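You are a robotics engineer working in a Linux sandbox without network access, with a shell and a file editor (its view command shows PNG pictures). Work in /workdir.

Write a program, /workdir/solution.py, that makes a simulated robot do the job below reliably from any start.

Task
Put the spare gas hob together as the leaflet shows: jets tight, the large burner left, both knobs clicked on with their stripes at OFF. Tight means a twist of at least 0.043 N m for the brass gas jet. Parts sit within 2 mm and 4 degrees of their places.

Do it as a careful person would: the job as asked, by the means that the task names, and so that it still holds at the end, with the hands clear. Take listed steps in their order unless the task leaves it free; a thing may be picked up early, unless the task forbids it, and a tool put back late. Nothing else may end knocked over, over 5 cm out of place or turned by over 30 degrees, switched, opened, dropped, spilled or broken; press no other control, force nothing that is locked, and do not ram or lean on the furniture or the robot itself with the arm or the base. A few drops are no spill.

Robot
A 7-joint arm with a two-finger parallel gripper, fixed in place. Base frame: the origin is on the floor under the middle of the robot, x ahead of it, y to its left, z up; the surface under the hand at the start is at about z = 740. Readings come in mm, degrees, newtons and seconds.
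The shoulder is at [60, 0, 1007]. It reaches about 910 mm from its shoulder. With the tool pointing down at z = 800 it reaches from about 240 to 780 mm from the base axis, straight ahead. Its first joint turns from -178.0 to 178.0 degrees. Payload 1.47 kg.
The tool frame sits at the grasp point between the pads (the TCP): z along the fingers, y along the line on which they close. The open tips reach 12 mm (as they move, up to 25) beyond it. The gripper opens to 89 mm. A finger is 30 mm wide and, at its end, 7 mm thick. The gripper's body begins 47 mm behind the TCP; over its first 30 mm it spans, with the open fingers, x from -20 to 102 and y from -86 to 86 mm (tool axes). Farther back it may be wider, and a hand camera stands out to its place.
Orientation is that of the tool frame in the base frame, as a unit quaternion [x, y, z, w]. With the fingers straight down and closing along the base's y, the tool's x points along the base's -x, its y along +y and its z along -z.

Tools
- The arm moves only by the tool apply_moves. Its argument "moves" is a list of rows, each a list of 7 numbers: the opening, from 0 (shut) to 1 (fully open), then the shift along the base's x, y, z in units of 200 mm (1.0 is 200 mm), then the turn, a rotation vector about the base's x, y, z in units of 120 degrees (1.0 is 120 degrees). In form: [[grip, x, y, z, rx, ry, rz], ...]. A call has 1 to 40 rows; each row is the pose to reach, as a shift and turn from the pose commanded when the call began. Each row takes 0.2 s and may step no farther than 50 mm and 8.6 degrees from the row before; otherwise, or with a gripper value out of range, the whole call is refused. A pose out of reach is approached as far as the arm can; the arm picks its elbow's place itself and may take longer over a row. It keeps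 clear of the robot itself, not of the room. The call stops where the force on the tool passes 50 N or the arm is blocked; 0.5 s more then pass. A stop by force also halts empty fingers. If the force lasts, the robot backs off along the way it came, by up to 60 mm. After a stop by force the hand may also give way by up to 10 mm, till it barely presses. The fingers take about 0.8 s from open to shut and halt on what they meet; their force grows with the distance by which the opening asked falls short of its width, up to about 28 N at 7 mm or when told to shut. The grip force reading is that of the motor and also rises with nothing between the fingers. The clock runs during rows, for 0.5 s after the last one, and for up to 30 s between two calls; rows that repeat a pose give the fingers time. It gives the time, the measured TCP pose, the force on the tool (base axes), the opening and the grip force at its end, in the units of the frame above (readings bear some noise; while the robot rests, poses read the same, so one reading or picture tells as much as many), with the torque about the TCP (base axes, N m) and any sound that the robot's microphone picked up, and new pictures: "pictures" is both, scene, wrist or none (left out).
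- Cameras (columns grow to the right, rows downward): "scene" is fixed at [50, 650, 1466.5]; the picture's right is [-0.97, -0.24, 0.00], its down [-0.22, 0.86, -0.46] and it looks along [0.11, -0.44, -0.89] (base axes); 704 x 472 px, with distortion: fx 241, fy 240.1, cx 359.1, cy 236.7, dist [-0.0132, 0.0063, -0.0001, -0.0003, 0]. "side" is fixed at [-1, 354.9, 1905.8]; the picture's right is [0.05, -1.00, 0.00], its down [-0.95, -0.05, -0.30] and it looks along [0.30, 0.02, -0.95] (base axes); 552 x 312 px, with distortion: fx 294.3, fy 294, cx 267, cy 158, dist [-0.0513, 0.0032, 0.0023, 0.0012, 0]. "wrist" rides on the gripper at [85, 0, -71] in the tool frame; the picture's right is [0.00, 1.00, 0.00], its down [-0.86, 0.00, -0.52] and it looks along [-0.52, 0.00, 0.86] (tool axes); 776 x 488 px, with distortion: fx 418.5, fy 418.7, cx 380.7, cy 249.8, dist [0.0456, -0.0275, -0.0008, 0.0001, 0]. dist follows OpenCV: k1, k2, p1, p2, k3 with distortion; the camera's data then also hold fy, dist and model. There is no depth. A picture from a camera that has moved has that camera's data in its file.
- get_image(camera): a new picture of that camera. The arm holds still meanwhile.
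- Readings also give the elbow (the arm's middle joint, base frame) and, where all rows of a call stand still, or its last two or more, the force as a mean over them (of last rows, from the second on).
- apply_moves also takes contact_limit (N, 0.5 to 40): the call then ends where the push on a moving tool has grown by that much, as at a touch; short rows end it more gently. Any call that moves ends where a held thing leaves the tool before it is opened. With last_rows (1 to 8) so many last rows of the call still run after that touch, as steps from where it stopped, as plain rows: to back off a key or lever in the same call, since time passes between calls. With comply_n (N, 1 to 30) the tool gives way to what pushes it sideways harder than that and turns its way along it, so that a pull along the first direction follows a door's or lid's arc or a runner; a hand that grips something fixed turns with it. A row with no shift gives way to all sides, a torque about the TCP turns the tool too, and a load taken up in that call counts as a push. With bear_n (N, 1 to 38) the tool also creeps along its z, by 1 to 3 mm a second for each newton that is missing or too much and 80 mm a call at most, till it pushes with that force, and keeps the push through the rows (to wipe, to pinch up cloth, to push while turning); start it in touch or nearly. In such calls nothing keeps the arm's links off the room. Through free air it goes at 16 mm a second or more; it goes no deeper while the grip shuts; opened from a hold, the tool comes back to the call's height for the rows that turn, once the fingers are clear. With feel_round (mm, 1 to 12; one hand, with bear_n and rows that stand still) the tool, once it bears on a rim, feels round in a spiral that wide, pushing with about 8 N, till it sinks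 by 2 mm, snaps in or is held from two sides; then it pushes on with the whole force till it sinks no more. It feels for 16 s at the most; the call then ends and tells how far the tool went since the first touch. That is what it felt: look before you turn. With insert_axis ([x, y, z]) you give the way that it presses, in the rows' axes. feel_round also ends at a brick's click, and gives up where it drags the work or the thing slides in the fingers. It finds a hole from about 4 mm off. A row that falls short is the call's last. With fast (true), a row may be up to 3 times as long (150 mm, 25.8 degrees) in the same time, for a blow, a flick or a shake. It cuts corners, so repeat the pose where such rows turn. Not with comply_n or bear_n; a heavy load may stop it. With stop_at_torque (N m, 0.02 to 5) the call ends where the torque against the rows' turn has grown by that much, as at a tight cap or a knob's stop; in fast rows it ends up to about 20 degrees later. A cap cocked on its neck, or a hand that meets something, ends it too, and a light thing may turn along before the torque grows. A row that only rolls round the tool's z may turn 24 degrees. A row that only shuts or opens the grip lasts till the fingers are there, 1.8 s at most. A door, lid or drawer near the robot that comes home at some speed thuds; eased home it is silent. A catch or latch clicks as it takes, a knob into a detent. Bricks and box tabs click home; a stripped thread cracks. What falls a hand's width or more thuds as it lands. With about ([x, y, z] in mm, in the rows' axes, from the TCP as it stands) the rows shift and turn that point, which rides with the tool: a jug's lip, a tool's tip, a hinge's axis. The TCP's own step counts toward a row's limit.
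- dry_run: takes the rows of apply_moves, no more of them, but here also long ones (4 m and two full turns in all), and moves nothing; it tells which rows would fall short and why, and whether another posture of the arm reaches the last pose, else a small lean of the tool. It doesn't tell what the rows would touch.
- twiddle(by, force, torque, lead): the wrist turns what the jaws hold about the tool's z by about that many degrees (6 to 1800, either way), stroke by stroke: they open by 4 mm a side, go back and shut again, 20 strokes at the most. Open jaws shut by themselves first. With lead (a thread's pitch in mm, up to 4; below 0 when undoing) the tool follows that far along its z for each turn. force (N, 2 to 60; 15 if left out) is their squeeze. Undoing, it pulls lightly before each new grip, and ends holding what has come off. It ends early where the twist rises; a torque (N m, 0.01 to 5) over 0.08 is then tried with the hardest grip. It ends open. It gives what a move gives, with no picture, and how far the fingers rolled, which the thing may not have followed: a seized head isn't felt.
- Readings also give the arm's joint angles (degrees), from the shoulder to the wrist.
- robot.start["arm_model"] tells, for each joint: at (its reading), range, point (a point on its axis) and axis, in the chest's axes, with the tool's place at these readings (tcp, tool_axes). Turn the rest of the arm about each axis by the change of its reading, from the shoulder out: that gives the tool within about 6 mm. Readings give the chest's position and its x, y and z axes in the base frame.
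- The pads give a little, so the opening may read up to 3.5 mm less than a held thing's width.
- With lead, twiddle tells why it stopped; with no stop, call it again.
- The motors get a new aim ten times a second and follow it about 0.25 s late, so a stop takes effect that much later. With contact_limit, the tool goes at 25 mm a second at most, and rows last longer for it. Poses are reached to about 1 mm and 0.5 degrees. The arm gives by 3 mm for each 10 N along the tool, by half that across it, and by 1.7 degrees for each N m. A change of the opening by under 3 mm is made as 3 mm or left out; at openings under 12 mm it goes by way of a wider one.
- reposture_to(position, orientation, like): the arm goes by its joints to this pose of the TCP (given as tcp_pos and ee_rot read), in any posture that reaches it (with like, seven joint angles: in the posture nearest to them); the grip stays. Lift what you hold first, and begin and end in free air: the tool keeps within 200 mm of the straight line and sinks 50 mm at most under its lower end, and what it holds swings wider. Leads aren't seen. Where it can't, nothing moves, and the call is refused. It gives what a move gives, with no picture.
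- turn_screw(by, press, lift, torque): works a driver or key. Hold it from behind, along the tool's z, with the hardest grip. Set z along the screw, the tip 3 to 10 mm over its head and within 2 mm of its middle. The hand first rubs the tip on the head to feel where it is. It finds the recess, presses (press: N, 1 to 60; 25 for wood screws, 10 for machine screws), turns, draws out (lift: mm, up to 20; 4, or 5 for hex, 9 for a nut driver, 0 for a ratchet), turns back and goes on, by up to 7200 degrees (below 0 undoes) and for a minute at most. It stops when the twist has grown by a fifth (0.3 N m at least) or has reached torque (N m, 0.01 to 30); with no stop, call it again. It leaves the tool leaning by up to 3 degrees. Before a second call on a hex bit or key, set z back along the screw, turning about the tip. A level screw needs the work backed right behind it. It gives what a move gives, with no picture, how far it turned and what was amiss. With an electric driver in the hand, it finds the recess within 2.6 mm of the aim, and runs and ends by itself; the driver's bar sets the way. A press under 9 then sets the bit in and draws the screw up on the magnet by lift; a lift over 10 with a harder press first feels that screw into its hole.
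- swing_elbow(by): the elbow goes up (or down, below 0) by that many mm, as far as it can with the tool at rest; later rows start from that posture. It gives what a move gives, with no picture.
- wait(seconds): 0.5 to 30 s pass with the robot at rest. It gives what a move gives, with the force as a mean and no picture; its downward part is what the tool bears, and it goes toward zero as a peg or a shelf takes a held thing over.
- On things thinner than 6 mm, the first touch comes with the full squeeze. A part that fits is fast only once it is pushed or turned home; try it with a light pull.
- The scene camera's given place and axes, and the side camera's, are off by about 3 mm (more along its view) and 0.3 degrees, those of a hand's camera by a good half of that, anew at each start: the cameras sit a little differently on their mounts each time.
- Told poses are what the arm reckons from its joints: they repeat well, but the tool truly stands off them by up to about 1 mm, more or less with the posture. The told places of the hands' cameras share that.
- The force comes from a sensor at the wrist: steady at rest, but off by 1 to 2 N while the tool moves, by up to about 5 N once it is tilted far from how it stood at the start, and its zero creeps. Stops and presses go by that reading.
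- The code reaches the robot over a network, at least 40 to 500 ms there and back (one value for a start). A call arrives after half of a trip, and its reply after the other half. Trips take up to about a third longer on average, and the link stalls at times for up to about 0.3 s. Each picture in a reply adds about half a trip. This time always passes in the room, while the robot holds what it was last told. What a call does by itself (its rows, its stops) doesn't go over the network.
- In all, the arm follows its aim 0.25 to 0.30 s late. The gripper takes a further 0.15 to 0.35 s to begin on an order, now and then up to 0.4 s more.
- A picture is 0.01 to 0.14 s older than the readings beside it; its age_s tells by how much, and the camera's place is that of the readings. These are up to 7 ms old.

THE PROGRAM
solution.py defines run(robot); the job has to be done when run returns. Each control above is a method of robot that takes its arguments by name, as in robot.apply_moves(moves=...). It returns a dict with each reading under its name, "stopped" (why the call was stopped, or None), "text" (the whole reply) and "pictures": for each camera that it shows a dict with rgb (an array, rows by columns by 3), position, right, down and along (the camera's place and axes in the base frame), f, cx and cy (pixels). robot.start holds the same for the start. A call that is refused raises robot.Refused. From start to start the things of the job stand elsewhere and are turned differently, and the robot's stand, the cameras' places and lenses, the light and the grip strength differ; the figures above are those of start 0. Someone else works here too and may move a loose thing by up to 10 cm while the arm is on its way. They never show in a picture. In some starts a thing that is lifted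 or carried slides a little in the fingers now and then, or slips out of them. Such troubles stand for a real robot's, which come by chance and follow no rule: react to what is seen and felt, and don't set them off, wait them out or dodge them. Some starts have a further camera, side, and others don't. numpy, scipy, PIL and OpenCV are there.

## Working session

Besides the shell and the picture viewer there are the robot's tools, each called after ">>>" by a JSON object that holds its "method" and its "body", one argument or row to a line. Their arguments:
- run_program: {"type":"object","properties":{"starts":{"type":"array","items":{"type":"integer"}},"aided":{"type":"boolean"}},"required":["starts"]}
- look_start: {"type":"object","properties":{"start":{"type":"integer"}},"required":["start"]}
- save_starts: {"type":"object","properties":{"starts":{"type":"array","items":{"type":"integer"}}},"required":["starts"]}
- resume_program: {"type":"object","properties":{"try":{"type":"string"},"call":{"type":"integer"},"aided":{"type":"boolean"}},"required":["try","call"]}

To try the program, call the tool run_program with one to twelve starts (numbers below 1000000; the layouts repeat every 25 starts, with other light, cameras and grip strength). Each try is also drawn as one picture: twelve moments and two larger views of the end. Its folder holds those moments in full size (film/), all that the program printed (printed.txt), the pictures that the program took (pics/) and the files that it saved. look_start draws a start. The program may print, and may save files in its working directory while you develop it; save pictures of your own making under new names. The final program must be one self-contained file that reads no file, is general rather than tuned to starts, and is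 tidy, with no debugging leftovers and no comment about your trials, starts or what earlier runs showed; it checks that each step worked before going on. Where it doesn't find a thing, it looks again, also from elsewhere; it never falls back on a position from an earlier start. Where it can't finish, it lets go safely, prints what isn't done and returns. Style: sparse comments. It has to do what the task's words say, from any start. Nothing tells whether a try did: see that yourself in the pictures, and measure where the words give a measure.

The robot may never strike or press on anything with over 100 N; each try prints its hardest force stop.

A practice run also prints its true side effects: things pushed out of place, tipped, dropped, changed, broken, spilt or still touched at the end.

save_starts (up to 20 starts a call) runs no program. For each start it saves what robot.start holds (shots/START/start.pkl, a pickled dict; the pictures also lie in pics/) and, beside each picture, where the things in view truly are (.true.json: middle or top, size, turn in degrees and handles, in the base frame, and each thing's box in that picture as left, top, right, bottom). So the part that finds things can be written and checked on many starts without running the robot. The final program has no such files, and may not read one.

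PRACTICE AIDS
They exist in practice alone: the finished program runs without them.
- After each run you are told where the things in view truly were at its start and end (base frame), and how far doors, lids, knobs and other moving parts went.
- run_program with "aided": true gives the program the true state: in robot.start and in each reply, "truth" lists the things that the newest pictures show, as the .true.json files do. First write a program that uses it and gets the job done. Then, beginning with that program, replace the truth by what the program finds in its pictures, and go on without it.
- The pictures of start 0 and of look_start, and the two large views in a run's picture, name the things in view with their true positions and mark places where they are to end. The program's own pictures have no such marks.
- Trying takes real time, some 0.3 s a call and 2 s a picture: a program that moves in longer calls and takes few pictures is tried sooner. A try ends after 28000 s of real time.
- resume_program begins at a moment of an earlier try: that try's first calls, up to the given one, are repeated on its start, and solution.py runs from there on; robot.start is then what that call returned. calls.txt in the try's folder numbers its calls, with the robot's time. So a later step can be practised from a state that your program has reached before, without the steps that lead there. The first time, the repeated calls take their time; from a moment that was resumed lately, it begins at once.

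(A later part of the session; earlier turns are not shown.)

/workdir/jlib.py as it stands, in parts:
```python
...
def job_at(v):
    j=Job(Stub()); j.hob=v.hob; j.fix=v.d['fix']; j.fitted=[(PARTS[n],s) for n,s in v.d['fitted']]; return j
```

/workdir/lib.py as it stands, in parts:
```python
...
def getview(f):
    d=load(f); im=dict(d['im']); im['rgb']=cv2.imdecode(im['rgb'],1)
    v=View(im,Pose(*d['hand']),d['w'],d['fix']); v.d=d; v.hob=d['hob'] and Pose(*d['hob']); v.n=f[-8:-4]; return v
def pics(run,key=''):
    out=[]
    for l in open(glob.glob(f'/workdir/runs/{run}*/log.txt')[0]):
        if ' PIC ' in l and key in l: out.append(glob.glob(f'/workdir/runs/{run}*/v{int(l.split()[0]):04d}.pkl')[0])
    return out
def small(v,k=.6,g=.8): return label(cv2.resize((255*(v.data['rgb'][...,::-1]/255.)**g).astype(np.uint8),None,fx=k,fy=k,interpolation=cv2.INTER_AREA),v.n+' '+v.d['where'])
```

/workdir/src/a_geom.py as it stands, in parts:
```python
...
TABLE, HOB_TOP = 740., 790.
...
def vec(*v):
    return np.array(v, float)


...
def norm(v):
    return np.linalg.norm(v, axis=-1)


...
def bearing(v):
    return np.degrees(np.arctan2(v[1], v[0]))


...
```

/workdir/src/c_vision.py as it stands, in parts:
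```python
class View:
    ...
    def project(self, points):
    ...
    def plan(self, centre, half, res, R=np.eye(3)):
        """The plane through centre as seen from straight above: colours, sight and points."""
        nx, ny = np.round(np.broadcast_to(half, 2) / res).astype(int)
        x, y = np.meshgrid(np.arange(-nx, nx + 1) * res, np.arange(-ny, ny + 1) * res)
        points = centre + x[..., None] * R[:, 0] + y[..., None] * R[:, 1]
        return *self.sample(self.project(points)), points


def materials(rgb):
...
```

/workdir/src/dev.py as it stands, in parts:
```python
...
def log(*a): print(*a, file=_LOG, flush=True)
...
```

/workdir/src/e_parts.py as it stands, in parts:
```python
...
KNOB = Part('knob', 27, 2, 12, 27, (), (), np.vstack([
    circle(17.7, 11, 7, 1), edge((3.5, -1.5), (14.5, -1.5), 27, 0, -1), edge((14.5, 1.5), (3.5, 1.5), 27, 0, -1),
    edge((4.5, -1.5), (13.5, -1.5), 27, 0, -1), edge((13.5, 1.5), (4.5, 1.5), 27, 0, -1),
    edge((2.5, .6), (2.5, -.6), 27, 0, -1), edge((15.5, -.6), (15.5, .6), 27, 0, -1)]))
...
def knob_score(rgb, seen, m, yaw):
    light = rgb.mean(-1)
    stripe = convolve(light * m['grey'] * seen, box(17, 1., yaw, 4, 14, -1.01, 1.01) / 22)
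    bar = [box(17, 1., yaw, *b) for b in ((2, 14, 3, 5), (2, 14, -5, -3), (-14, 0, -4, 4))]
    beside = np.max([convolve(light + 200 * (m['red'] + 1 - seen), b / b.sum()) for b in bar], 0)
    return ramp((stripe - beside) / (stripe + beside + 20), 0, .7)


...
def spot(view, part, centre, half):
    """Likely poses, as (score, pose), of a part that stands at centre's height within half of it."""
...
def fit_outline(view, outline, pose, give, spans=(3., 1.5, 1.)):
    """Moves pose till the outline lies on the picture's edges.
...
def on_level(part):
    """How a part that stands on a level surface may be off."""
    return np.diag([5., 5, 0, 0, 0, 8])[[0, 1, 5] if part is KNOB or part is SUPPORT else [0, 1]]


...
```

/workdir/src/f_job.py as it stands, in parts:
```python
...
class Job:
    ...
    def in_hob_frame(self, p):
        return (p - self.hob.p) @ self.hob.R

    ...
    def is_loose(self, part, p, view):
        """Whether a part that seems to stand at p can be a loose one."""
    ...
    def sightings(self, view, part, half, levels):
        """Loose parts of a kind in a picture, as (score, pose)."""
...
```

```bash
cd /workdir; cat brief.sh; ./brief.sh 021 | cut -c1-220 | head -150
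```

```text
#!/bin/bash
# brief.sh RUN : troubles, slides and odd things of each start of a run
for d in runs/$1*; do echo "== $d $(tail -1 $d/printed.txt)"; python3 - $d <<'P'
import sys,re
for l in open(sys.argv[1]+'/log.txt'):
    l=l.rstrip()
    if l.startswith('!!') or 'left the tool' in l or 'REFUSED' in l or 'thud' in l or 'crack' in l or 'hook failed' in l: print('  ',l[:170])
    elif l.startswith('## in_hand'):
        m=re.search(r'TRUE shift \[(.*)\] tilt (\S+)',l)
        if m:
            x,y,z=map(float,m[1].split(','))
            if max(abs(x),abs(z))>2.6 or float(m[2])>2: print('  ',l)
    elif l.startswith('## sits_right') and 'False' in l: print('  ',l)
    elif l.startswith('## examine'):
        m=re.search(r'err \[(.*?)\]',l)
        if m and max(abs(float(v)) for v in m[1].split(','))>2.4: print('  ',l)
P
done
== runs/021_start108 calls 470 pictures 113 time 863.2
== runs/021_start11 calls 683 pictures 170 time 1114.8
== runs/021_start12 calls 787 pictures 187 time 1237.9
   ## in_hand mixing tube shift [-0.0, -0.0, -0.0] tilt 0.0 share 0.00 TRUE shift [0.3, 0.0, 14.3] tilt 0
   !! advance the mixing tube has slid in the fingers
   425 travel.rise.go t 687.6 [236.6, 590.9, 809.5] F [0.4, 0.6, 0.2] Mz -0.02 w 0.0 q [60, 39, 16, 90, -13, 53, 2] stopped in row 1: the held thing left the tool
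   !! advance stopped in row 1: the held thing left the tool; the commanded pose is now the measured one
   !! advance the drip ring has slid in the fingers
   467 travel.rise.go t 742.6 [237.2, 607.2, 864.9] F [0.0, 0.8, 0.1] Mz -0.01 w 0.0 q [57, 40, 24, 81, -17, 63, -11] heard: thud stopped in row 2: the held thing left the t
   !! advance stopped in row 2: the held thing left the tool; the commanded pose is now the measured one
   500 travel.rise.go t 788.9 [623.8, 156.0, 809.7] F [0.3, 0.6, -0.3] Mz -0.01 w 0.0 q [13, 33, 3, 99, -2, 49, -4] stopped in row 1: the held thing left the tool
   !! advance stopped in row 1: the held thing left the tool; the commanded pose is now the measured one
   501 recover.rise.go t 789.6 [623.2, 155.8, 827.1] F [0.5, 0.3, -0.6] Mz -0.01 w 0.0 q [13, 31, 3, 98, -2, 51, -4] stopped in row 1: the held thing left the tool
   !! recover stopped in row 1: the held thing left the tool; the commanded pose is now the measured one
   ## in_hand drip ring shift [-0.7, 0.6, 0.0] tilt 0.6 share 0.28 TRUE shift [-0.4, 1.6, 10.0] tilt 5
   !! advance the drip ring has slid in the fingers
   ## in_hand pan support shift [2.4, 0.0, -0.0] tilt 0.2 share 0.42 TRUE shift [0.0, 1.0, 2.8] tilt 3
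   !! advance the pan support has slid in the fingers
== runs/021_start127 calls 478 pictures 115 time 911.0
== runs/021_start13 calls 441 pictures 102 time 976.5
== runs/021_start14 calls 532 pictures 123 time 956.6
   !! advance the jet is no longer where it was
   ## in_hand drip ring shift [0.9, -0.5, 0.0] tilt 1.3 share 0.25 TRUE shift [0.8, 0.9, 6.7] tilt 2
   !! advance the drip ring has slid in the fingers
   !! advance the large cap does not go down on its seat
== runs/021_start15 calls 498 pictures 122 time 915.3
   ## in_hand drip ring shift [0.4, 1.8, -0.0] tilt 2.0 share 0.77 TRUE shift [-1.4, 0.5, 3.4] tilt 1
== runs/021_start26 calls 475 pictures 111 time 993.7
== runs/021_start5 calls 469 pictures 108 time 868.9
== runs/021_start54 calls 464 pictures 110 time 940.2
== runs/021_start6 calls 596 pictures 149 time 1119.4
   513 reposture_to REFUSED it found no way there; nothing moved
   !! advance the knob is not to be found
== runs/021_start85 calls 478 pictures 110 time 841.8
```

```bash
cd /workdir && grep -n "DONE knob -1" runs/021_start6/log.txt; awk '/DONE knob -1/{f=1} f' runs/021_start6/log.txt | grep -E "##|!!|PIC" | cut -c1-200 | head -70
```

```text
562:## fit DONE knob -1 setbacks 0 t 860.9 cpu 66
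## fit DONE knob -1 setbacks 0 t 860.9 cpu 66
442 PIC find.examine.look_at
## examine knob at [209.0, -247.0, -50.0] -> None
446 PIC find.examine.look_at
## examine knob at [345.0, 17.0, -50.0] -> None
450 PIC find.examine.look_at
## examine knob at [419.0, -117.0, -50.0] -> None
454 PIC find.examine.look_at
## examine knob at [366.0, -89.0, -50.0] -> None
458 PIC find.examine.look_at
## examine knob at [318.0, -53.0, -50.0] -> None
463 PIC find.examine.look_at
## examine knob at [648.0, -154.0, -50.0] -> None
467 PIC find.survey.look_at
470 PIC find.survey.look_at
472 PIC find.survey.look_at
474 PIC find.survey.look_at
476 PIC find.survey.look_at
478 PIC find.survey.look_at
480 PIC advance.find.look_at
483 PIC find.examine.look_at
## examine knob at [210.0, -248.0, -50.0] -> None
488 PIC find.examine.look_at
## examine knob at [652.0, -154.0, -50.0] -> None
492 PIC find.examine.look_at
## examine knob at [652.0, -197.0, -50.0] -> None
496 PIC find.examine.look_at
## examine knob at [657.0, 59.0, -50.0] -> None
502 PIC find.examine.look_at
506 PIC find.examine.look_at
## examine knob at [237.0, -325.0, -50.0] -> None
510 PIC find.examine.look_at
## examine knob at [367.0, -325.0, -50.0] -> None
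515 PIC find.survey.look_at
518 PIC find.survey.look_at
520 PIC find.survey.look_at
523 PIC find.survey.look_at
526 PIC find.survey.look_at
528 PIC find.survey.look_at
530 PIC advance.find.look_at
533 PIC find.examine.look_at
## examine knob at [201.0, -250.0, -50.0] -> None
538 PIC find.examine.look_at
## examine knob at [653.0, -148.0, -50.0] -> None
## examine knob at [-660.0, 150.0, -50.0] -> None
542 PIC find.examine.look_at
## examine knob at [330.0, -323.0, -50.0] -> None
546 PIC find.examine.look_at
## examine knob at [657.0, -207.0, -50.0] -> None
## examine knob at [659.0, 159.0, -50.0] -> None
550 PIC find.survey.look_at
553 PIC find.survey.look_at
555 PIC find.survey.look_at
557 PIC find.survey.look_at
559 PIC find.survey.look_at
561 PIC find.survey.look_at
563 PIC advance.find.look_at
566 PIC find.examine.look_at
## examine knob at [200.0, -250.0, -50.0] -> None
570 PIC find.examine.look_at
## examine knob at [652.0, -1.0, -50.0] -> None
574 PIC find.examine.look_at
578 PIC find.examine.look_at
## examine knob at [297.0, -328.0, -50.0] -> None
583 PIC find.examine.look_at
## examine knob at [485.0, -329.0, -50.0] -> None
589 PIC find.examine.look_at
## examine knob at [652.0, -64.0, -50.0] -> None
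594 PIC find.examine.look_at
## examine knob at [-654.0, -17.0, -50.0] -> None
```

```bash
cd /workdir && cat lib.py jlib.py
```

```text
import glob,json,pickle,time,sys
exec(''.join(open(f'/workdir/src/{n}.py').read() for n in ('a_geom','c_vision','d_hob','e_parts')))
from vw import grid
def load(f): return pickle.load(open(f,'rb'))
KINDS={'brass gas jet':JET,'mixing tube':TUBE,'steel drip ring':RING,'large burner crown':LARGE_CROWN,'small burner crown':SMALL_CROWN,'large burner cap':LARGE_CAP,'small burner cap':SMALL_CAP,'iron pan support':SUPPORT,'black gas knob':KNOB}
def draw(v,outline,pose,half,size=220,g=.7):
    c=pose.p+pose.R@outline[:,:3].mean(0); u=v.project(c); s=size/(2*half*v.data['f']/((c-v.eye)@v.axes[2]))
    M=np.array([[s,0,size/2-s*u[0]],[0,s,size/2-s*u[1]]])
    a=(255*(cv2.warpAffine(v.data['rgb'][...,::-1],M,(size,size),flags=cv2.INTER_CUBIC)/255.)**g).astype(np.uint8)
    N=outline[:,3:6]@pose.R.T; f=((v.eye-pose.p-outline[:,:3]@pose.R.T)*N).sum(1)>0
    for q in v.project(pose.p+(outline[:,:3]-np.outer(outline[:,6]*f,UP))@pose.R.T):
        x,y=(M@[*q,1]).round().astype(int)
        if 0<=x<size and 0<=y<size: a[y:y+2,x:x+2]=(0,255,0)
    return a
def label(a,t,y=12): cv2.putText(a,t,(2,y),0,.42,(0,0,0),3); cv2.putText(a,t,(2,y),0,.42,(0,255,255)); return a
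PARTS={p.name:p for p in KINDS.values()}
def getview(f):
    d=load(f); im=dict(d['im']); im['rgb']=cv2.imdecode(im['rgb'],1)
    v=View(im,Pose(*d['hand']),d['w'],d['fix']); v.d=d; v.hob=d['hob'] and Pose(*d['hob']); v.n=f[-8:-4]; return v
def pics(run,key=''):
    out=[]
    for l in open(glob.glob(f'/workdir/runs/{run}*/log.txt')[0]):
        if ' PIC ' in l and key in l: out.append(glob.glob(f'/workdir/runs/{run}*/v{int(l.split()[0]):04d}.pkl')[0])
    return out
def small(v,k=.6,g=.8): return label(cv2.resize((255*(v.data['rgb'][...,::-1]/255.)**g).astype(np.uint8),None,fx=k,fy=k,interpolation=cv2.INTER_AREA),v.n+' '+v.d['where'])
import glob,json,pickle,time,sys
exec(''.join(open(f'/workdir/src/{n}.py').read() for n in ('a_geom','b_arm','c_vision','d_hob','e_parts','f_job')))
exec(open('/workdir/lib.py').read().split('\n',2)[2])
class Stub:
    start=dict(width=89,tcp_pos=[450,0,1093],ee_rot=[0,1,0,0],pictures={})
def job_at(v):
    j=Job(Stub()); j.hob=v.hob; j.fix=v.d['fix']; j.fitted=[(PARTS[n],s) for n,s in v.d['fitted']]; return j
```

```bash
cd /workdir && cat > t17.py <<'E'
exec(open('jlib.py').read())
ims=[]
for n in (442,483,533,566):
    v=getview(f'runs/021_start6/v{n:04d}.pkl'); j=job_at(v)
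    T=[t for t in v.d['T'] if 'knob' in t['name']]; print(n,[(t['centre'],t['yaw']) for t in T])
    s=j.sightings(v,KNOB,180,(TABLE,HOB_TOP)); print([(round(a,2),np.round(p.p),round(bearing(p.R[:,0]))) for a,p in s])
    for a,p in s[:1]: print(fit_outline(v,KNOB.outline,p,on_level(KNOB))[1])
    ims.append(small(v,.8))
cv2.imwrite('m.png',np.vstack([np.hstack(ims[:2]),np.hstack(ims[2:])]))
E
python3 t17.py
```

```text
442 [([486.0, 158.0, 753.0], 142.0), ([375.0, 456.0, 805.0], -45.0)]
[(np.float32(0.28), array([502.,  21., 740.]), 0), (np.float32(0.28), array([521.,  21., 740.]), 180), (np.float32(0.25), array([438.,  78., 740.]), 180)]
0.0
483 [([486.0, 158.0, 753.0], 142.0), ([375.0, 456.0, 805.0], -45.0)]
[(np.float32(0.28), array([532.,  18., 740.]), 180), (np.float32(0.28), array([503.,  21., 740.]), 0), (np.float32(0.27), array([505.,  37., 740.]), 180)]
0.0
533 [([486.0, 158.0, 753.0], 142.0), ([375.0, 456.0, 805.0], -45.0)]
[(np.float32(0.28), array([517.,  23., 740.]), 180), (np.float32(0.28), array([497.,  24., 740.]), 0), (np.float32(0.27), array([500.,  40., 740.]), 180)]
0.0
566 [([486.0, 158.0, 753.0], 142.0), ([375.0, 456.0, 805.0], -45.0)]
[(np.float32(0.28), array([495.,  24., 740.]), 0), (np.float32(0.28), array([515.,  24., 740.]), 180), (np.float32(0.27), array([503.,  42., 740.]), 180), (np.float32(0.25), array([432.,  81., 740.]), 180)]
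0.0
```

View /workdir/m.png

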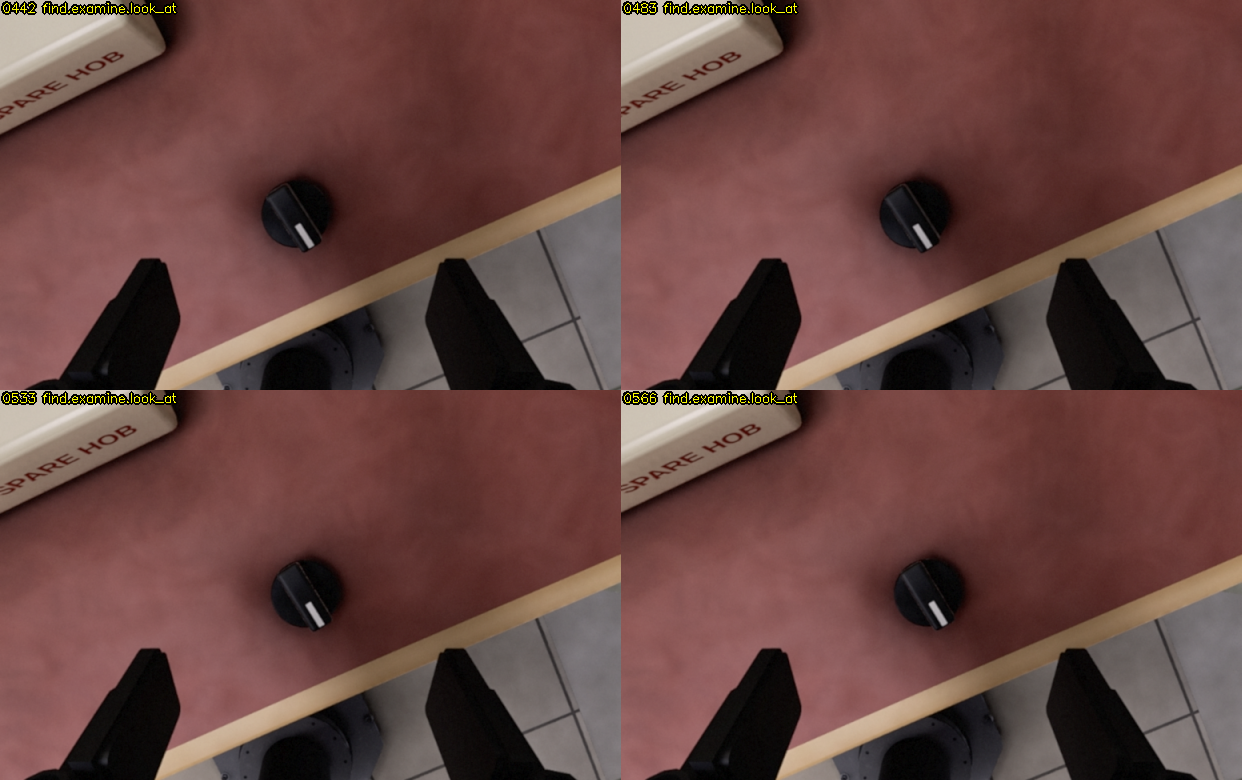

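```bash
cd /workdir && cat > t17.py <<'E'
exec(open('jlib.py').read())
v=getview(f'runs/021_start6/v0442.pkl'); j=job_at(v)
rgb,seen,pts=v.plan(vec(486,158,767),30,1.); m=materials(rgb)
for yaw in (228,232,240):
    s=knob_score(rgb,seen,m,yaw); print(yaw,s.max(),np.unravel_index(s.argmax(),s.shape))
print(spot(v,KNOB,vec(486,158,740),180)[:6])
ims=[cv2.resize(np.uint8(a),None,fx=6,fy=6,interpolation=0) for a in (rgb[...,::-1],np.dstack([m['red']*255]*3),np.dstack([m['grey']*255]*3))]
cv2.imwrite('m.png',np.hstack(ims))
print(j.in_hob_frame(vec(486,158,740)), j.is_loose(KNOB,vec(486,158,740),v))
E
python3 t17.py
```

```text
228 0.17300299 (np.int64(30), np.int64(31))
232 0.25658706 (np.int64(31), np.int64(31))
240 0.20433599 (np.int64(30), np.int64(29))
[(np.float32(0.28953433), Pose(p=array([524., 281., 740.]), R=array([[1., 0., 0.],
       [0., 1., 0.],
       [0., 0., 1.]]))), (np.float32(0.27743173), Pose(p=array([502.,  21., 740.]), R=array([[1., 0., 0.],
       [0., 1., 0.],
       [0., 0., 1.]]))), (np.float32(0.2762808), Pose(p=array([522.,  21., 740.]), R=array([[-1.0000000e+00, -1.2246468e-16,  0.0000000e+00],
       [ 1.2246468e-16, -1.0000000e+00,  0.0000000e+00],
       [ 0.0000000e+00,  0.0000000e+00,  1.0000000e+00]]))), (np.float32(0.25178632), Pose(p=array([438.,  78., 740.]), R=array([[-1.0000000e+00, -1.2246468e-16,  0.0000000e+00],
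       [ 1.2246468e-16, -1.0000000e+00,  0.0000000e+00],
       [ 0.0000000e+00,  0.0000000e+00,  1.0000000e+00]])))]
[ 200.46187119 -250.24701482  -50.        ] True
```

View /workdir/m.png

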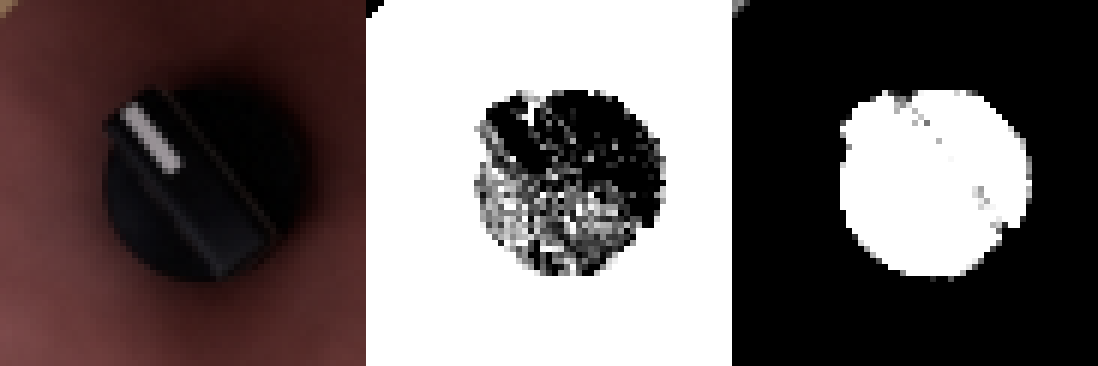

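```bash
cd /workdir && cat > t18.py <<'E'
exec(open('jlib.py').read())
def wy(rgb):
    c=np.log(rgb+6); return c[...,0]-c[...,1], c[...,1]-c[...,2], rgb.mean(-1)
for d in sorted(glob.glob('runs/02[01]_*')):
    run=d[5:]
    fs=[glob.glob(d+f'/v{int(l.split()[0]):04d}.pkl')[0] for l in open(d+'/log.txt') if ' PIC ' in l]
    out={}
    for f in fs[:60:2]+fs[-14:]:
        v=getview(f)
        if v.hob is None: continue
        rgb,seen,_=v.plan(v.hob.p+v.hob.R@vec(20,-100,0),15,1.,v.hob.R)
        if seen.all() and 'calib' in v.d['where']: out.setdefault('enamel',[]).append(np.median(wy(rgb),(1,2)))
        if 'examine' in v.d['where']:
            w,y,l=wy(v.rgb[::4,::4]); k=(w>.25)&(w-y>.2)&(v.free[::4,::4]>0)
            if k.mean()>.2: out.setdefault('table',[]).append([np.percentile(w[k],10),np.median(y[k]),np.median(l[k])])
            for t in v.d['T']:
                c=vec(*t['centre'])
                if 'knob' in t['name'] and c[2]<760 and norm(v.project(c)-(388,244))<150:
                    rgb,seen,_=v.plan(c,10,1.); out.setdefault('knob',[]).append(np.median(wy(rgb),(1,2)))
    print(run,{k:np.round(np.median(a,0),2).tolist() for k,a in out.items()})
E
python3 t18.py
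```

```text
020_start0 {'enamel': [0.10000000149011612, 0.12999999523162842, 178.4600067138672], 'table': [0.5400000214576721, 0.07000000029802322, 83.66000366210938], 'knob': [0.05000000074505806, -0.10999999940395355, 37.70000076293945]}
020_start2 {'enamel': [-0.0, 0.029999999329447746, 206.1199951171875], 'table': [0.4300000071525574, -0.03999999910593033, 79.5999984741211], 'knob': [-0.05000000074505806, -0.20000000298023224, 21.209999084472656]}
020_start3 {'enamel': [0.019999999552965164, 0.10999999940395355, 160.17999267578125], 'table': [0.47999998927116394, 0.07000000029802322, 54.2400016784668], 'knob': [-0.009999999776482582, -0.10999999940395355, 21.350000381469727]}
020_start5 {'enamel': [-0.0, 0.07000000029802322, 174.05999755859375], 'table': [0.44999998807907104, 0.029999999329447746, 77.76000213623047]}
020_start6 {'enamel': [0.05999999865889549, 0.10000000149011612, 164.77000427246094], 'table': [0.5299999713897705, 0.09000000357627869, 51.68000030517578]}
020_start7 {'enamel': [0.019999999552965164, 0.07999999821186066, 176.0399932861328], 'table': [0.46000000834465027, 0.019999999552965164, 58.22999954223633], 'knob': [-0.019999999552965164, -0.14000000059604645, 13.15999984741211]}
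020_start8 {'enamel': [0.019999999552965164, 0.15000000596046448, 177.13999938964844], 'table': [0.4699999988079071, 0.12999999523162842, 72.54000091552734], 'knob': [-0.019999999552965164, -0.019999999552965164, 43.400001525878906]}
020_start9 {'enamel': [-0.0, 0.10000000149011612, 185.60000610351562], 'table': [0.4300000071525574, 0.05000000074505806, 64.16000366210938], 'knob': [-0.05999999865889549, -0.10999999940395355, 29.489999771118164]}
021_start108 {'enamel': [-0.07000000029802322, 0.009999999776482582, 187.25], 'table': [0.3700000047683716, -0.05999999865889549, 81.55999755859375], 'knob': [-0.15000000596046448, -0.23000000417232513, 45.7400016784668]}
021_start11 {'enamel': [-0.03999999910593033, 0.05999999865889549, 204.0399932861328], 'table': [0.4300000071525574, 0.05000000074505806, 83.94999694824219], 'knob': [-0.05999999865889549, -0.12999999523162842, 42.63999938964844]}
021_start12 {'enamel': [0.07000000029802322, 0.12999999523162842, 181.39999389648438], 'table': [0.6299999952316284, 0.20000000298023224, 42.279998779296875], 'knob': [0.07000000029802322, -0.05000000074505806, 39.560001373291016]}
021_start127 {'enamel': [-0.03999999910593033, 0.05000000074505806, 183.58999633789062], 'table': [0.4300000071525574, 0.019999999552965164, 93.5199966430664], 'knob': [-0.10000000149011612, -0.17000000178813934, 30.43000030517578]}
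021_start13 {'enamel': [0.05000000074505806, 0.10999999940395355, 209.02000427246094], 'table': [0.49000000953674316, 0.07999999821186066, 76.2699966430664], 'knob': [0.019999999552965164, -0.07999999821186066, 33.349998474121094]}
021_start14 {'enamel': [-0.009999999776482582, 0.03999999910593033, 168.64999389648438], 'table': [0.4399999976158142, -0.07000000029802322, 73.47000122070312], 'knob': [-0.05999999865889549, -0.2199999988079071, 38.93000030517578]}
021_start15 {'enamel': [0.009999999776482582, 0.12999999523162842, 185.74000549316406], 'table': [0.5600000023841858, 0.18000000715255737, 48.869998931884766], 'knob': [-0.019999999552965164, -0.05000000074505806, 38.16999816894531]}
021_start26 {'enamel': [0.009999999776482582, 0.10999999940395355, 166.27999877929688], 'table': [0.46000000834465027, 0.05999999865889549, 61.72999954223633], 'knob': [-0.05000000074505806, -0.10999999940395355, 39.5099983215332]}
021_start5 {'enamel': [-0.0, 0.07000000029802322, 181.61000061035156], 'table': [0.44999998807907104, 0.03999999910593033, 69.55000305175781], 'knob': [-0.03999999910593033, -0.12999999523162842, 24.65999984741211]}
021_start54 {'enamel': [-0.03999999910593033, 0.05000000074505806, 156.97000122070312], 'table': [0.38999998569488525, -0.009999999776482582, 49.11000061035156], 'knob': [-0.11999999731779099, -0.20000000298023224, 32.66999816894531]}
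021_start6 {'enamel': [0.05999999865889549, 0.10000000149011612, 164.25], 'table': [0.5299999713897705, 0.07000000029802322, 58.16999816894531], 'knob': [0.03999999910593033, -0.10000000149011612, 7.860000133514404]}
021_start85 {'enamel': [-0.019999999552965164, 0.03999999910593033, 178.77000427246094], 'table': [0.44999998807907104, 0.009999999776482582, 64.08999633789062], 'knob': [-0.029999999329447746, -0.17000000178813934, 16.079999923706055]}
```

```bash
cd /workdir && for s in 11; do grep -E "##|!!" runs/021_start$s/log.txt | grep -vE "in_hand|track_hob|choose_grasp" | cut -c1-170; done
```

```text
## locate_hob True [663.4, 84.3, 790.0] -96.22 err [0.4, 0.4] -0.22
## calibrate [-1.73, 0.02, 0.69, -0.04, 0.02, -0.01] [662.0, 83.4, 790.0] -96.21 err [-0.9, -0.5] -0.21
## examine jet at [-135.0, -247.0, -50.0] -> [428.5, 251.9, 747.0] up 0 err [0.6, 0.5, -0.0] true tilt 90 yaw -73.0 mine 110.0
## examine jet at [-0.0, -105.0, 0.0] -> [557.2, 103.0, 797.0] up 0 err [0.6, 0.0, -0.0] true tilt 90 yaw 173.0 mine 86.0
## examine jet at [1.0, -106.0, 0.0] -> [556.8, 94.5, 790.0] up 1 err [-0.2, -0.5, 0.0] true tilt 0 yaw 97.0 mine 0.0
## hob_unmoved False 0
## lower_home short 3.0
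## is_fast True
## sits_right jet -1 True err [0.6, -0.1, 0.0] true tilt 0 yaw 100.0 mine -6.2 z [790.0, 808.0]
## fit DONE jet -1 setbacks 0.5 t 206.0 cpu 11
## examine jet at [-19.0, -202.0, -50.0] -> [469.9, 119.6, 747.0] up 0 err [0.0, 0.4, -0.0] true tilt 90 yaw 140.0 mine -40.0
## examine jet at [-0.0, -105.0, 0.0] -> [560.3, 103.9, 797.0] up 0 err [0.7, -0.1, -0.0] true tilt 90 yaw -7.0 mine 86.0
## examine jet at [-0.0, -103.0, 0.0] -> [559.8, 95.0, 790.0] up 1 err [0.8, 0.0, 0.0] true tilt 0 yaw 74.0 mine 0.0
## lower_home short 3.1
## is_fast True
## sits_right jet 1 True err [0.5, -0.0, 0.0] true tilt 0 yaw 63.0 mine -6.2 z [790.0, 808.0]
## fit DONE jet 1 setbacks 0.5 t 363.4 cpu 18
## examine mixing tube at [-229.0, -177.0, -50.0] -> [511.0, 329.6, 740.0] up 1 err [1.0, 0.6, 0.0] true tilt 0 yaw -87.0 mine 0.0
## lower_home short 0.2
## sits_right mixing tube -1 True err [0.6, -0.1, 0.0] true tilt 0 yaw -108.0 mine -6.2 z [790.0, 816.0]
## fit DONE mixing tube -1 setbacks 0 t 393.9 cpu 25
## examine mixing tube at [241.0, -202.0, -50.0] -> [436.5, -134.7, 740.0] up 1 err [0.5, 0.3, 0.0] true tilt 0 yaw 45.0 mine 0.0
## lower_home short 0.3
## sits_right mixing tube 1 True err [0.5, -1.1, 0.0] true tilt 0 yaw 64.0 mine -6.2 z [790.0, 816.0]
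## fit DONE mixing tube 1 setbacks 0 t 426.5 cpu 32
## examine drip ring at [-325.0, -188.0, -50.0] -> [510.2, 426.3, 740.0] up 1 err [1.2, 0.3, 0.5] true tilt 0 yaw 90.0 mine 0.0
## hob_unmoved False 0
## lower_home short 1.6
## sits_right drip ring -1 True err [-0.4, -0.3, 0.5] true tilt 0 yaw 62.0 mine -6.3 z [790.0, 805.0]
## fit DONE drip ring -1 setbacks 0 t 465.3 cpu 34
## examine drip ring at [350.0, -141.0, -50.0] -> [482.7, -248.3, 740.0] up 1 err [0.7, -0.3, 0.5] true tilt 0 yaw -74.0 mine 0.0
## hob_unmoved False 0
## lower_home short 0.7
## sits_right drip ring 1 True err [-0.6, -0.2, 0.5] true tilt 0 yaw -43.0 mine -6.3 z [790.0, 805.0]
## fit DONE drip ring 1 setbacks 0 t 501.8 cpu 36
## examine large crown at [487.0, -75.0, -50.0] -> [532.6, -391.9, 740.0] up 1 err [-0.4, 0.1, 0.0] true tilt 0 yaw 147.0 mine 0.0
## hob_unmoved False 0
## lower_home short -0.0
## sits_right large crown -1 True err [-0.5, -1.3, 0.0] true tilt 0 yaw -158.0 mine -6.3 z [808.0, 826.0]
## fit DONE large crown -1 setbacks 0 t 536.5 cpu 39
## examine small crown at [-453.0, -203.0, -50.0] -> [510.0, 555.0, 740.0] up 1 err [1.0, -0.0, 0.0] true tilt 0 yaw 14.0 mine 0.0
## hob_unmoved False 0
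## lower_home short 1.2
## sits_right small crown 1 True err [0.3, -0.3, 0.0] true tilt 0 yaw -38.0 mine -6.3 z [808.0, 826.0]
## fit DONE small crown 1 setbacks 0 t 573.2 cpu 43
## examine large cap at [505.0, -203.0, -50.0] -> [404.4, -397.2, 740.0] up 1 err [0.4, -0.2, -0.5] true tilt 0 yaw -64.0 mine 0.0
## hob_unmoved False 0
## lower_home short 0.8
## sits_right large cap -1 True err [0.6, -0.3, -0.5] true tilt 0 yaw -15.0 mine -6.3 z [820.0, 835.0]
## fit DONE large cap -1 setbacks 0 t 606.7 cpu 45
## examine small cap at [-503.0, -311.0, -50.0] -> [408.2, 615.8, 740.0] up 1 err [1.2, 0.8, -0.5] true tilt 0 yaw -151.0 mine 0.0
## hob_unmoved False 0
## lower_home short 0.5
## sits_right small cap 1 True err [1.4, -0.2, -0.5] true tilt 0 yaw 148.0 mine -6.3 z [820.0, 835.0]
## fit DONE small cap 1 setbacks 0 t 640.4 cpu 47
## examine pan support at [-414.0, 42.0, -50.0] -> [747.4, 488.4, 740.0] up 1 err [0.4, 0.4, 0.0] true tilt 0 yaw -40.0 mine 49.9
## examine pan support at [-412.0, -119.0, -50.0] -> [588.6, 506.2, 740.0] up 1 err [0.6, 0.2, 0.0] true tilt 0 yaw -40.0 mine 49.5
## lower_home short 2.3
## sits_right pan support -1 True err [0.6, -0.3, 0.0] true tilt 0 yaw -96.0 mine -6.3 z [790.0, 846.0]
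## fit DONE pan support -1 setbacks 0.25 t 689.5 cpu 55
## examine pan support at [342.0, 142.0, -50.0] -> [763.4, -269.6, 740.0] up 1 err [0.4, 0.4, 0.0] true tilt 0 yaw -77.0 mine 13.1
## examine pan support at [340.0, 99.0, -50.0] -> [723.9, -264.9, 740.0] up 1 err [0.9, 0.1, 0.0] true tilt 0 yaw -77.0 mine 13.1
## lower_home short -0.4
## sits_right pan support 1 True err [0.4, -1.2, 0.0] true tilt 0 yaw -96.0 mine -6.3 z [790.0, 846.0]
## fit DONE pan support 1 setbacks 0.25 t 732.4 cpu 62
## examine knob at [-212.0, -254.0, -50.0] -> [433.4, 321.7, 740.0] up 1 err [0.4, 0.7, 0.5] true tilt 0 yaw 137.0 mine -133.4
## examine knob at [-0.0, -105.0, 0.0] -> [558.0, 94.3, 790.0] up 1 err [0.0, 0.3, 0.5] true tilt 0 yaw 173.0 mine -97.4
## lower_home short 0.8
## sits_right knob -1 True err [0.3, -0.4, 0.5] true tilt 0 yaw -96.0 mine -6.3 z [792.0, 819.0]
## fit DONE knob -1 setbacks 0.25 t 792.4 cpu 68
## examine knob at [268.0, 132.0, -50.0] -> None
## examine knob at [309.0, 55.0, -50.0] -> None
## examine knob at [310.0, 206.0, -50.0] -> None
## examine knob at [-273.0, -362.0, -50.0] -> None
## examine knob at [633.0, -85.0, -50.0] -> None
## examine knob at [204.0, -312.0, -50.0] -> None
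## examine knob at [201.0, -313.0, -50.0] -> None
## examine knob at [632.0, -82.0, -50.0] -> None
## examine knob at [-272.0, -361.0, -50.0] -> None
## examine knob at [394.0, -294.0, -50.0] -> None
## examine knob at [628.0, -38.0, -50.0] -> None
## examine knob at [619.0, 86.0, -50.0] -> None
## examine knob at [243.0, -307.0, -50.0] -> None
## examine knob at [634.0, -85.0, -50.0] -> None
## examine knob at [435.0, -287.0, -50.0] -> None
## examine knob at [638.0, -51.0, -50.0] -> None
## examine knob at [641.0, -148.0, -50.0] -> None
## examine knob at [-103.0, -344.0, -50.0] -> None
## examine knob at [103.0, -260.0, -50.0] -> [390.4, 11.7, 740.0] up 1 err [0.4, 0.7, 0.5] true tilt 0 yaw 47.0 mine 137.4
## lower_home short 1.2
## sits_right knob 1 True err [0.2, -0.1, 0.5] true tilt 0 yaw -96.0 mine -6.2 z [792.0, 819.0]
## fit DONE knob 1 setbacks 0 t 1113.6 cpu 109
```

```bash
cd /workdir && for s in 12; do grep -E "##|!!|left the" runs/021_start$s/log.txt | grep -vE "track_hob|choose_grasp" | cut -c1-170; done
```

```text
## locate_hob True [454.0, 508.2, 790.0] -43.27 err [-0.8, 0.9] -0.27
## calibrate [-2.37, 0.43, 0.94, -0.01, -0.01, 0.02] [453.9, 506.3, 790.0] -43.27 err [-0.9, -1.0] -0.27
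## examine jet at [94.0, -195.0, -50.0] -> [386.9, 308.6, 747.0] up 0 err [-0.6, -0.3, -0.0] true tilt 90 yaw -80.0 mine 100.0
## examine jet at [-0.0, -105.0, 0.0] -> [373.4, 434.9, 797.0] up 0 err [-0.7, -0.9, -0.0] true tilt 90 yaw -133.0 mine 140.0
## examine jet at [-1.0, -107.0, 0.0] -> [379.7, 429.9, 790.0] up 1 err [-0.3, -0.1, 0.0] true tilt 0 yaw 152.0 mine 0.0
## in_hand jet shift [-0.6, -0.4, -0.0] tilt 0.3 share 0.93 TRUE shift [0.5, -0.1, -0.1] tilt 0
## in_hand jet shift [-0.9, -0.5, 0.0] tilt -0.3 share 0.96 TRUE shift [0.8, -0.1, -0.1] tilt 0
## lower_home short 3.0
## is_fast True
## sits_right jet -1 True err [-1.1, -0.4, 0.0] true tilt 0 yaw 159.0 mine 46.7 z [790.0, 808.0]
## fit DONE jet -1 setbacks 0.5 t 189.8 cpu 11
## examine jet at [657.0, 69.0, -50.0] -> None
## examine jet at [655.0, -6.0, -50.0] -> None
## examine jet at [647.0, -257.0, -50.0] -> None
## examine jet at [653.0, -51.0, -50.0] -> None
## examine jet at [649.0, -195.0, -50.0] -> None
## examine jet at [651.0, -140.0, -50.0] -> None
## examine jet at [653.0, -8.0, -50.0] -> None
## examine jet at [652.0, -52.0, -50.0] -> None
## examine jet at [656.0, 68.0, -50.0] -> None
## examine jet at [47.0, -233.0, -50.0] -> [319.0, 306.3, 747.0] up 0 err [0.5, -0.7, -0.0] true tilt 90 yaw -20.0 mine 160.0
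## hob_unmoved False 0
## examine jet at [-0.0, -105.0, 0.0] -> [373.7, 435.3, 797.0] up 0 err [-0.6, -0.7, -0.0] true tilt 90 yaw -133.0 mine 138.0
## examine jet at [-1.0, -106.0, 0.0] -> [379.7, 429.8, 790.0] up 1 err [-1.3, -0.2, 0.0] true tilt 0 yaw 149.0 mine 0.0
## in_hand jet shift [-0.9, -0.5, 0.0] tilt -0.2 share 0.96 TRUE shift [1.4, 0.1, 0.0] tilt 0
## in_hand jet shift [-0.8, -0.2, -0.0] tilt -0.6 share 1.00 TRUE shift [1.2, 0.7, 0.5] tilt 0
## lower_home short 3.2
## is_fast True
## sits_right jet 1 True err [-1.0, -0.1, 0.0] true tilt 0 yaw 141.0 mine 46.7 z [790.0, 808.0]
## fit DONE jet 1 setbacks 0.5 t 566.0 cpu 43
## examine mixing tube at [-152.0, -237.0, -50.0] -> [180.4, 437.9, 740.0] up 1 err [-0.6, -1.1, 0.0] true tilt 0 yaw 137.0 mine 0.0
## hob_unmoved False 0
## in_hand mixing tube shift [0.8, -0.6, -0.0] tilt 0.2 share 1.00 TRUE shift [1.1, -0.6, 0.2] tilt 0
## in_hand mixing tube shift [0.4, -0.6, 0.0] tilt 0.5 share 0.96 TRUE shift [1.1, -0.3, 0.0] tilt 0
## lower_home short 0.3
## sits_right mixing tube -1 True err [-0.3, -0.4, 0.0] true tilt 0 yaw 135.0 mine 46.7 z [790.0, 816.0]
## fit DONE mixing tube -1 setbacks 0 t 609.9 cpu 54
## examine mixing tube at [-93.0, -208.0, -50.0] -> [243.9, 418.9, 740.0] up 1 err [-0.1, -0.1, 0.0] true tilt 0 yaw 140.0 mine 0.0
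## in_hand mixing tube shift [-0.6, -0.6, 0.0] tilt -0.2 share 1.00 TRUE shift [0.4, 0.3, 0.0] tilt 0
## in_hand mixing tube shift [-0.0, -0.0, -0.0] tilt 0.0 share 0.00 TRUE shift [0.3, 0.0, 14.3] tilt 0
!! advance the mixing tube has slid in the fingers
## is_fast False
## examine mixing tube at [0.0, -105.0, 0.0] -> [381.9, 430.0, 790.0] up 1 err [-1.1, -1.0, 0.0] true tilt 0 yaw 119.0 mine 0.0
## in_hand mixing tube shift [0.6, -0.6, -0.0] tilt 0.2 share 0.98 TRUE shift [1.2, 0.5, 0.6] tilt 0
## in_hand mixing tube shift [0.4, -0.6, 0.0] tilt -0.0 share 1.00 TRUE shift [1.1, 0.6, 1.0] tilt 0
## lower_home short 0.6
## sits_right mixing tube 1 True err [-1.2, -1.0, 0.0] true tilt 0 yaw 125.0 mine 46.7 z [790.0, 816.0]
## fit DONE mixing tube 1 setbacks 1 t 672.3 cpu 64
## examine drip ring at [-264.0, -116.0, -50.0] -> [182.9, 602.3, 740.0] up 1 err [-0.1, -0.7, 0.5] true tilt 0 yaw -49.0 mine 0.0
425 travel.rise.go t 687.6 [236.6, 590.9, 809.5] F [0.4, 0.6, 0.2] Mz -0.02 w 0.0 q [60, 39, 16, 90, -13, 53, 2] stopped in row 1: the held thing left the tool
!! advance stopped in row 1: the held thing left the tool; the commanded pose is now the measured one
## examine drip ring at [-262.0, -116.0, -50.0] -> [185.0, 605.5, 740.0] up 1 err [0.0, -0.5, 0.5] true tilt 0 yaw -49.0 mine 0.0
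## hob_unmoved False 0
## in_hand drip ring shift [-1.4, -1.3, -0.0] tilt 0.3 share 0.98 TRUE shift [-0.9, -0.5, 0.7] tilt 0
## in_hand drip ring shift [-0.7, -1.0, 0.0] tilt 0.7 share 0.50 TRUE shift [-0.6, -0.3, 1.3] tilt 1
!! advance the drip ring has slid in the fingers
## is_fast False
## examine drip ring at [-264.0, -112.0, -50.0] -> [183.9, 604.6, 740.0] up 1 err [-0.1, -0.4, 0.5] true tilt 0 yaw -51.0 mine 0.0
467 travel.rise.go t 742.6 [237.2, 607.2, 864.9] F [0.0, 0.8, 0.1] Mz -0.01 w 0.0 q [57, 40, 24, 81, -17, 63, -11] heard: thud stopped in row 2: the held thing left the t
!! advance stopped in row 2: the held thing left the tool; the commanded pose is now the measured one
## examine drip ring at [-264.0, -114.0, -50.0] -> [183.3, 605.2, 740.0] up 1 err [-0.7, -0.8, 0.5] true tilt 0 yaw -52.0 mine 0.0
## in_hand drip ring shift [0.2, -1.0, 0.0] tilt 0.2 share 0.94 TRUE shift [1.2, -0.0, 0.6] tilt 0
## in_hand drip ring shift [0.4, -0.8, 0.0] tilt 0.4 share 0.54 TRUE shift [0.8, 0.5, 1.0] tilt 0
## lower_home short 1.1
## sits_right drip ring -1 True err [-0.3, -1.6, 0.5] true tilt 0 yaw -55.0 mine 46.7 z [790.0, 805.0]
## fit DONE drip ring -1 setbacks 3 t 774.0 cpu 69
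## examine drip ring at [316.0, -115.0, -50.0] -> [604.3, 206.5, 740.0] up 1 err [-0.7, 0.5, 0.5] true tilt 0 yaw -52.0 mine 0.0
500 travel.rise.go t 788.9 [623.8, 156.0, 809.7] F [0.3, 0.6, -0.3] Mz -0.01 w 0.0 q [13, 33, 3, 99, -2, 49, -4] stopped in row 1: the held thing left the tool
!! advance stopped in row 1: the held thing left the tool; the commanded pose is now the measured one
501 recover.rise.go t 789.6 [623.2, 155.8, 827.1] F [0.5, 0.3, -0.6] Mz -0.01 w 0.0 q [13, 31, 3, 98, -2, 51, -4] stopped in row 1: the held thing left the tool
!! recover stopped in row 1: the held thing left the tool; the commanded pose is now the measured one
## examine drip ring at [315.0, -115.0, -50.0] -> [606.4, 196.1, 740.0] up 1 err [-1.6, 0.1, 0.5] true tilt 0 yaw -51.0 mine 0.0
## hob_unmoved False 0
## in_hand drip ring shift [-0.2, 0.3, 0.0] tilt 0.2 share 0.96 TRUE shift [0.7, 0.5, 0.4] tilt 0
## in_hand drip ring shift [-0.7, 0.6, 0.0] tilt 0.6 share 0.28 TRUE shift [-0.4, 1.6, 10.0] tilt 5
!! advance the drip ring has slid in the fingers
## is_fast False
## examine drip ring at [324.0, -121.0, -50.0] -> [606.5, 194.6, 740.0] up 1 err [-1.5, -0.4, 0.5] true tilt 0 yaw -51.0 mine 0.0
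## in_hand drip ring shift [0.9, -0.1, -0.0] tilt 0.5 share 0.99 TRUE shift [1.3, 0.8, 0.4] tilt 0
## in_hand drip ring shift [0.4, -0.7, 0.0] tilt -0.7 share 0.73 TRUE shift [1.7, 0.7, 1.0] tilt 0
## lower_home short 0.8
## sits_right drip ring 1 True err [-2.3, -1.0, 0.5] true tilt 0 yaw -41.0 mine 46.7 z [790.0, 805.0]
## fit DONE drip ring 1 setbacks 3 t 859.4 cpu 73
## examine large crown at [503.0, -208.0, -50.0] -> [677.4, 10.5, 740.0] up 1 err [-0.6, -0.5, 0.0] true tilt 0 yaw 63.0 mine 0.0
## hob_unmoved False 0
## in_hand large crown shift [-1.9, -0.1, 0.0] tilt -1.1 share 0.92 TRUE shift [0.5, 0.1, -0.3] tilt 0
## in_hand large crown shift [-2.8, -0.5, -0.0] tilt -0.7 share 0.93 TRUE shift [0.7, 0.4, -0.7] tilt 0
## lower_home short -1.6
## sits_right large crown -1 True err [-0.4, -0.5, 0.0] true tilt 0 yaw 122.0 mine 46.7 z [808.0, 826.0]
## fit DONE large crown -1 setbacks 0 t 893.3 cpu 77
## examine small crown at [-438.0, -87.0, -50.0] -> [74.6, 744.1, 740.0] up 1 err [-0.4, -0.9, 0.0] true tilt 0 yaw 114.0 mine 0.0
## in_hand small crown shift [-0.3, -0.5, -0.0] tilt 2.0 share 0.83 TRUE shift [-0.2, -0.0, 0.9] tilt 0
## in_hand small crown shift [-0.7, -0.2, -0.1] tilt 0.2 share 0.85 TRUE shift [0.3, 0.1, 0.9] tilt 0
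## lower_home short 0.8
## sits_right small crown 1 True err [-0.1, -0.1, 0.0] true tilt 0 yaw 66.0 mine 46.7 z [808.0, 826.0]
## fit DONE small crown 1 setbacks 0 t 925.3 cpu 80
## examine large cap at [-271.0, -365.0, -50.0] -> None
## examine large cap at [403.0, -233.0, -50.0] -> [587.0, 59.5, 740.0] up 1 err [-1.0, -0.5, -0.5] true tilt 0 yaw 58.0 mine 0.0
## hob_unmoved False 0
## in_hand large cap shift [0.5, 0.1, -0.0] tilt -1.5 share 0.93 TRUE shift [1.3, 0.2, -0.5] tilt 0
## in_hand large cap shift [0.1, -1.1, 0.0] tilt 0.1 share 0.75 TRUE shift [1.2, -0.0, 0.0] tilt 0
## lower_home short 0.5
## sits_right large cap -1 True err [-1.3, -0.4, -0.5] true tilt 0 yaw 112.0 mine 46.7 z [820.0, 835.0]
## fit DONE large cap -1 setbacks 0 t 968.3 cpu 84
## examine small cap at [-397.0, -166.0, -50.0] -> [50.9, 657.6, 740.0] up 1 err [-0.1, -0.4, -0.5] true tilt 0 yaw 174.0 mine 0.0
## in_hand small cap shift [-0.2, -0.3, 0.0] tilt 0.1 share 0.94 TRUE shift [0.5, -0.3, -0.8] tilt 0
## in_hand small cap shift [-0.7, -0.5, 0.0] tilt 0.1 share 1.00 TRUE shift [0.7, -0.0, -0.3] tilt 0
## lower_home short 0.1
## sits_right small cap 1 True err [-1.1, -1.1, -0.5] true tilt 0 yaw 128.0 mine 46.7 z [820.0, 835.0]
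## fit DONE small cap 1 setbacks 0 t 998.6 cpu 86
## examine pan support at [-335.0, 69.0, -50.0] -> [256.9, 787.8, 740.0] up 1 err [-0.1, -0.2, 0.0] true tilt 0 yaw 176.0 mine 85.4
## examine pan support at [-336.0, -40.0, -50.0] -> [180.3, 707.8, 740.0] up 1 err [-0.7, -0.2, 0.0] true tilt 0 yaw 176.0 mine 85.5
## in_hand pan support shift [-0.4, 0.1, 0.0] tilt -0.2 share 0.64 TRUE shift [0.5, -0.2, 0.2] tilt 0
## in_hand pan support shift [2.4, 0.0, -0.0] tilt 0.2 share 0.42 TRUE shift [0.0, 1.0, 2.8] tilt 3
!! advance the pan support has slid in the fingers
## is_fast False
## examine pan support at [-337.0, -41.0, -50.0] -> [180.7, 706.2, 740.0] up 1 err [-0.3, -0.8, 0.0] true tilt 0 yaw 175.0 mine 85.4
## in_hand pan support shift [-1.8, -0.0, -0.0] tilt -0.0 share 0.68 TRUE shift [0.3, -0.0, 0.2] tilt 0
## in_hand pan support shift [-1.8, -0.3, 0.0] tilt -0.9 share 0.59 TRUE shift [0.6, 1.0, -0.8] tilt 0
## lower_home short 0.6
## sits_right pan support -1 True err [-0.2, -1.4, 0.0] true tilt 0 yaw 137.0 mine 46.7 z [790.0, 846.0]
## fit DONE pan support -1 setbacks 1.25 t 1078.2 cpu 94
## examine pan support at [355.0, 84.0, -50.0] -> [768.8, 323.9, 740.0] up 1 err [-1.2, -0.1, 0.0] true tilt 0 yaw 8.0 mine 7.6
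## examine pan support at [354.0, 23.0, -50.0] -> [727.0, 280.6, 740.0] up 1 err [-1.0, -0.4, 0.0] true tilt 0 yaw 8.0 mine 7.7
## in_hand pan support shift [-1.0, -0.4, -0.0] tilt -0.7 share 0.63 TRUE shift [0.7, -0.7, 0.1] tilt 0
## in_hand pan support shift [-0.7, -0.3, 0.0] tilt -0.8 share 0.60 TRUE shift [0.9, 0.4, -0.1] tilt 0
## lower_home short 0.0
## sits_right pan support 1 True err [-1.1, -1.1, 0.0] true tilt 0 yaw 47.0 mine 46.7 z [790.0, 846.0]
## fit DONE pan support 1 setbacks 0.25 t 1126.8 cpu 102
## examine knob at [-235.0, -233.0, -50.0] -> [126.1, 495.1, 740.0] up 1 err [-0.9, -0.9, 0.5] true tilt 0 yaw 147.0 mine -123.0
## in_hand knob shift [1.9, -0.1, -0.0] tilt 5.2 share 0.88 TRUE shift [-1.4, 0.4, -0.8] tilt 0
## in_hand knob shift [1.8, -0.2, -0.0] tilt 4.4 share 0.85 TRUE shift [-0.5, 0.5, -0.6] tilt 0
## lower_home short 0.8
## sits_right knob -1 True err [-1.1, -0.4, 0.5] true tilt 0 yaw -43.0 mine 46.7 z [792.0, 819.0]
## fit DONE knob -1 setbacks 0 t 1195.4 cpu 105
## examine knob at [161.0, -223.0, -50.0] -> [419.2, 233.9, 740.0] up 1 err [-0.8, -0.1, 0.5] true tilt 0 yaw -23.0 mine 67.8
## in_hand knob shift [2.5, -0.3, 0.0] tilt 4.1 share 0.88 TRUE shift [0.3, 0.5, -0.6] tilt 0
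## in_hand knob shift [1.9, -0.6, -0.0] tilt 3.6 share 0.88 TRUE shift [0.0, 0.1, -0.4] tilt 0
## lower_home short 1.1
## sits_right knob 1 True err [-0.9, -0.0, 0.5] true tilt 0 yaw -43.0 mine 46.7 z [792.0, 819.0]
## fit DONE knob 1 setbacks 0 t 1236.9 cpu 108
```

```bash
cd /workdir && cat > t17.py <<'E'
exec(open('jlib.py').read())
ims=[]
for run in ('021_start11','021_start12'):
    ims+=[small(getview(f),.5) for f in pics(run,'survey')[:6]]
cv2.imwrite('m.png',np.vstack([np.hstack(ims[i:i+3]) for i in range(0,12,3)]))
E
python3 t17.py
```

```text
(no output)
```

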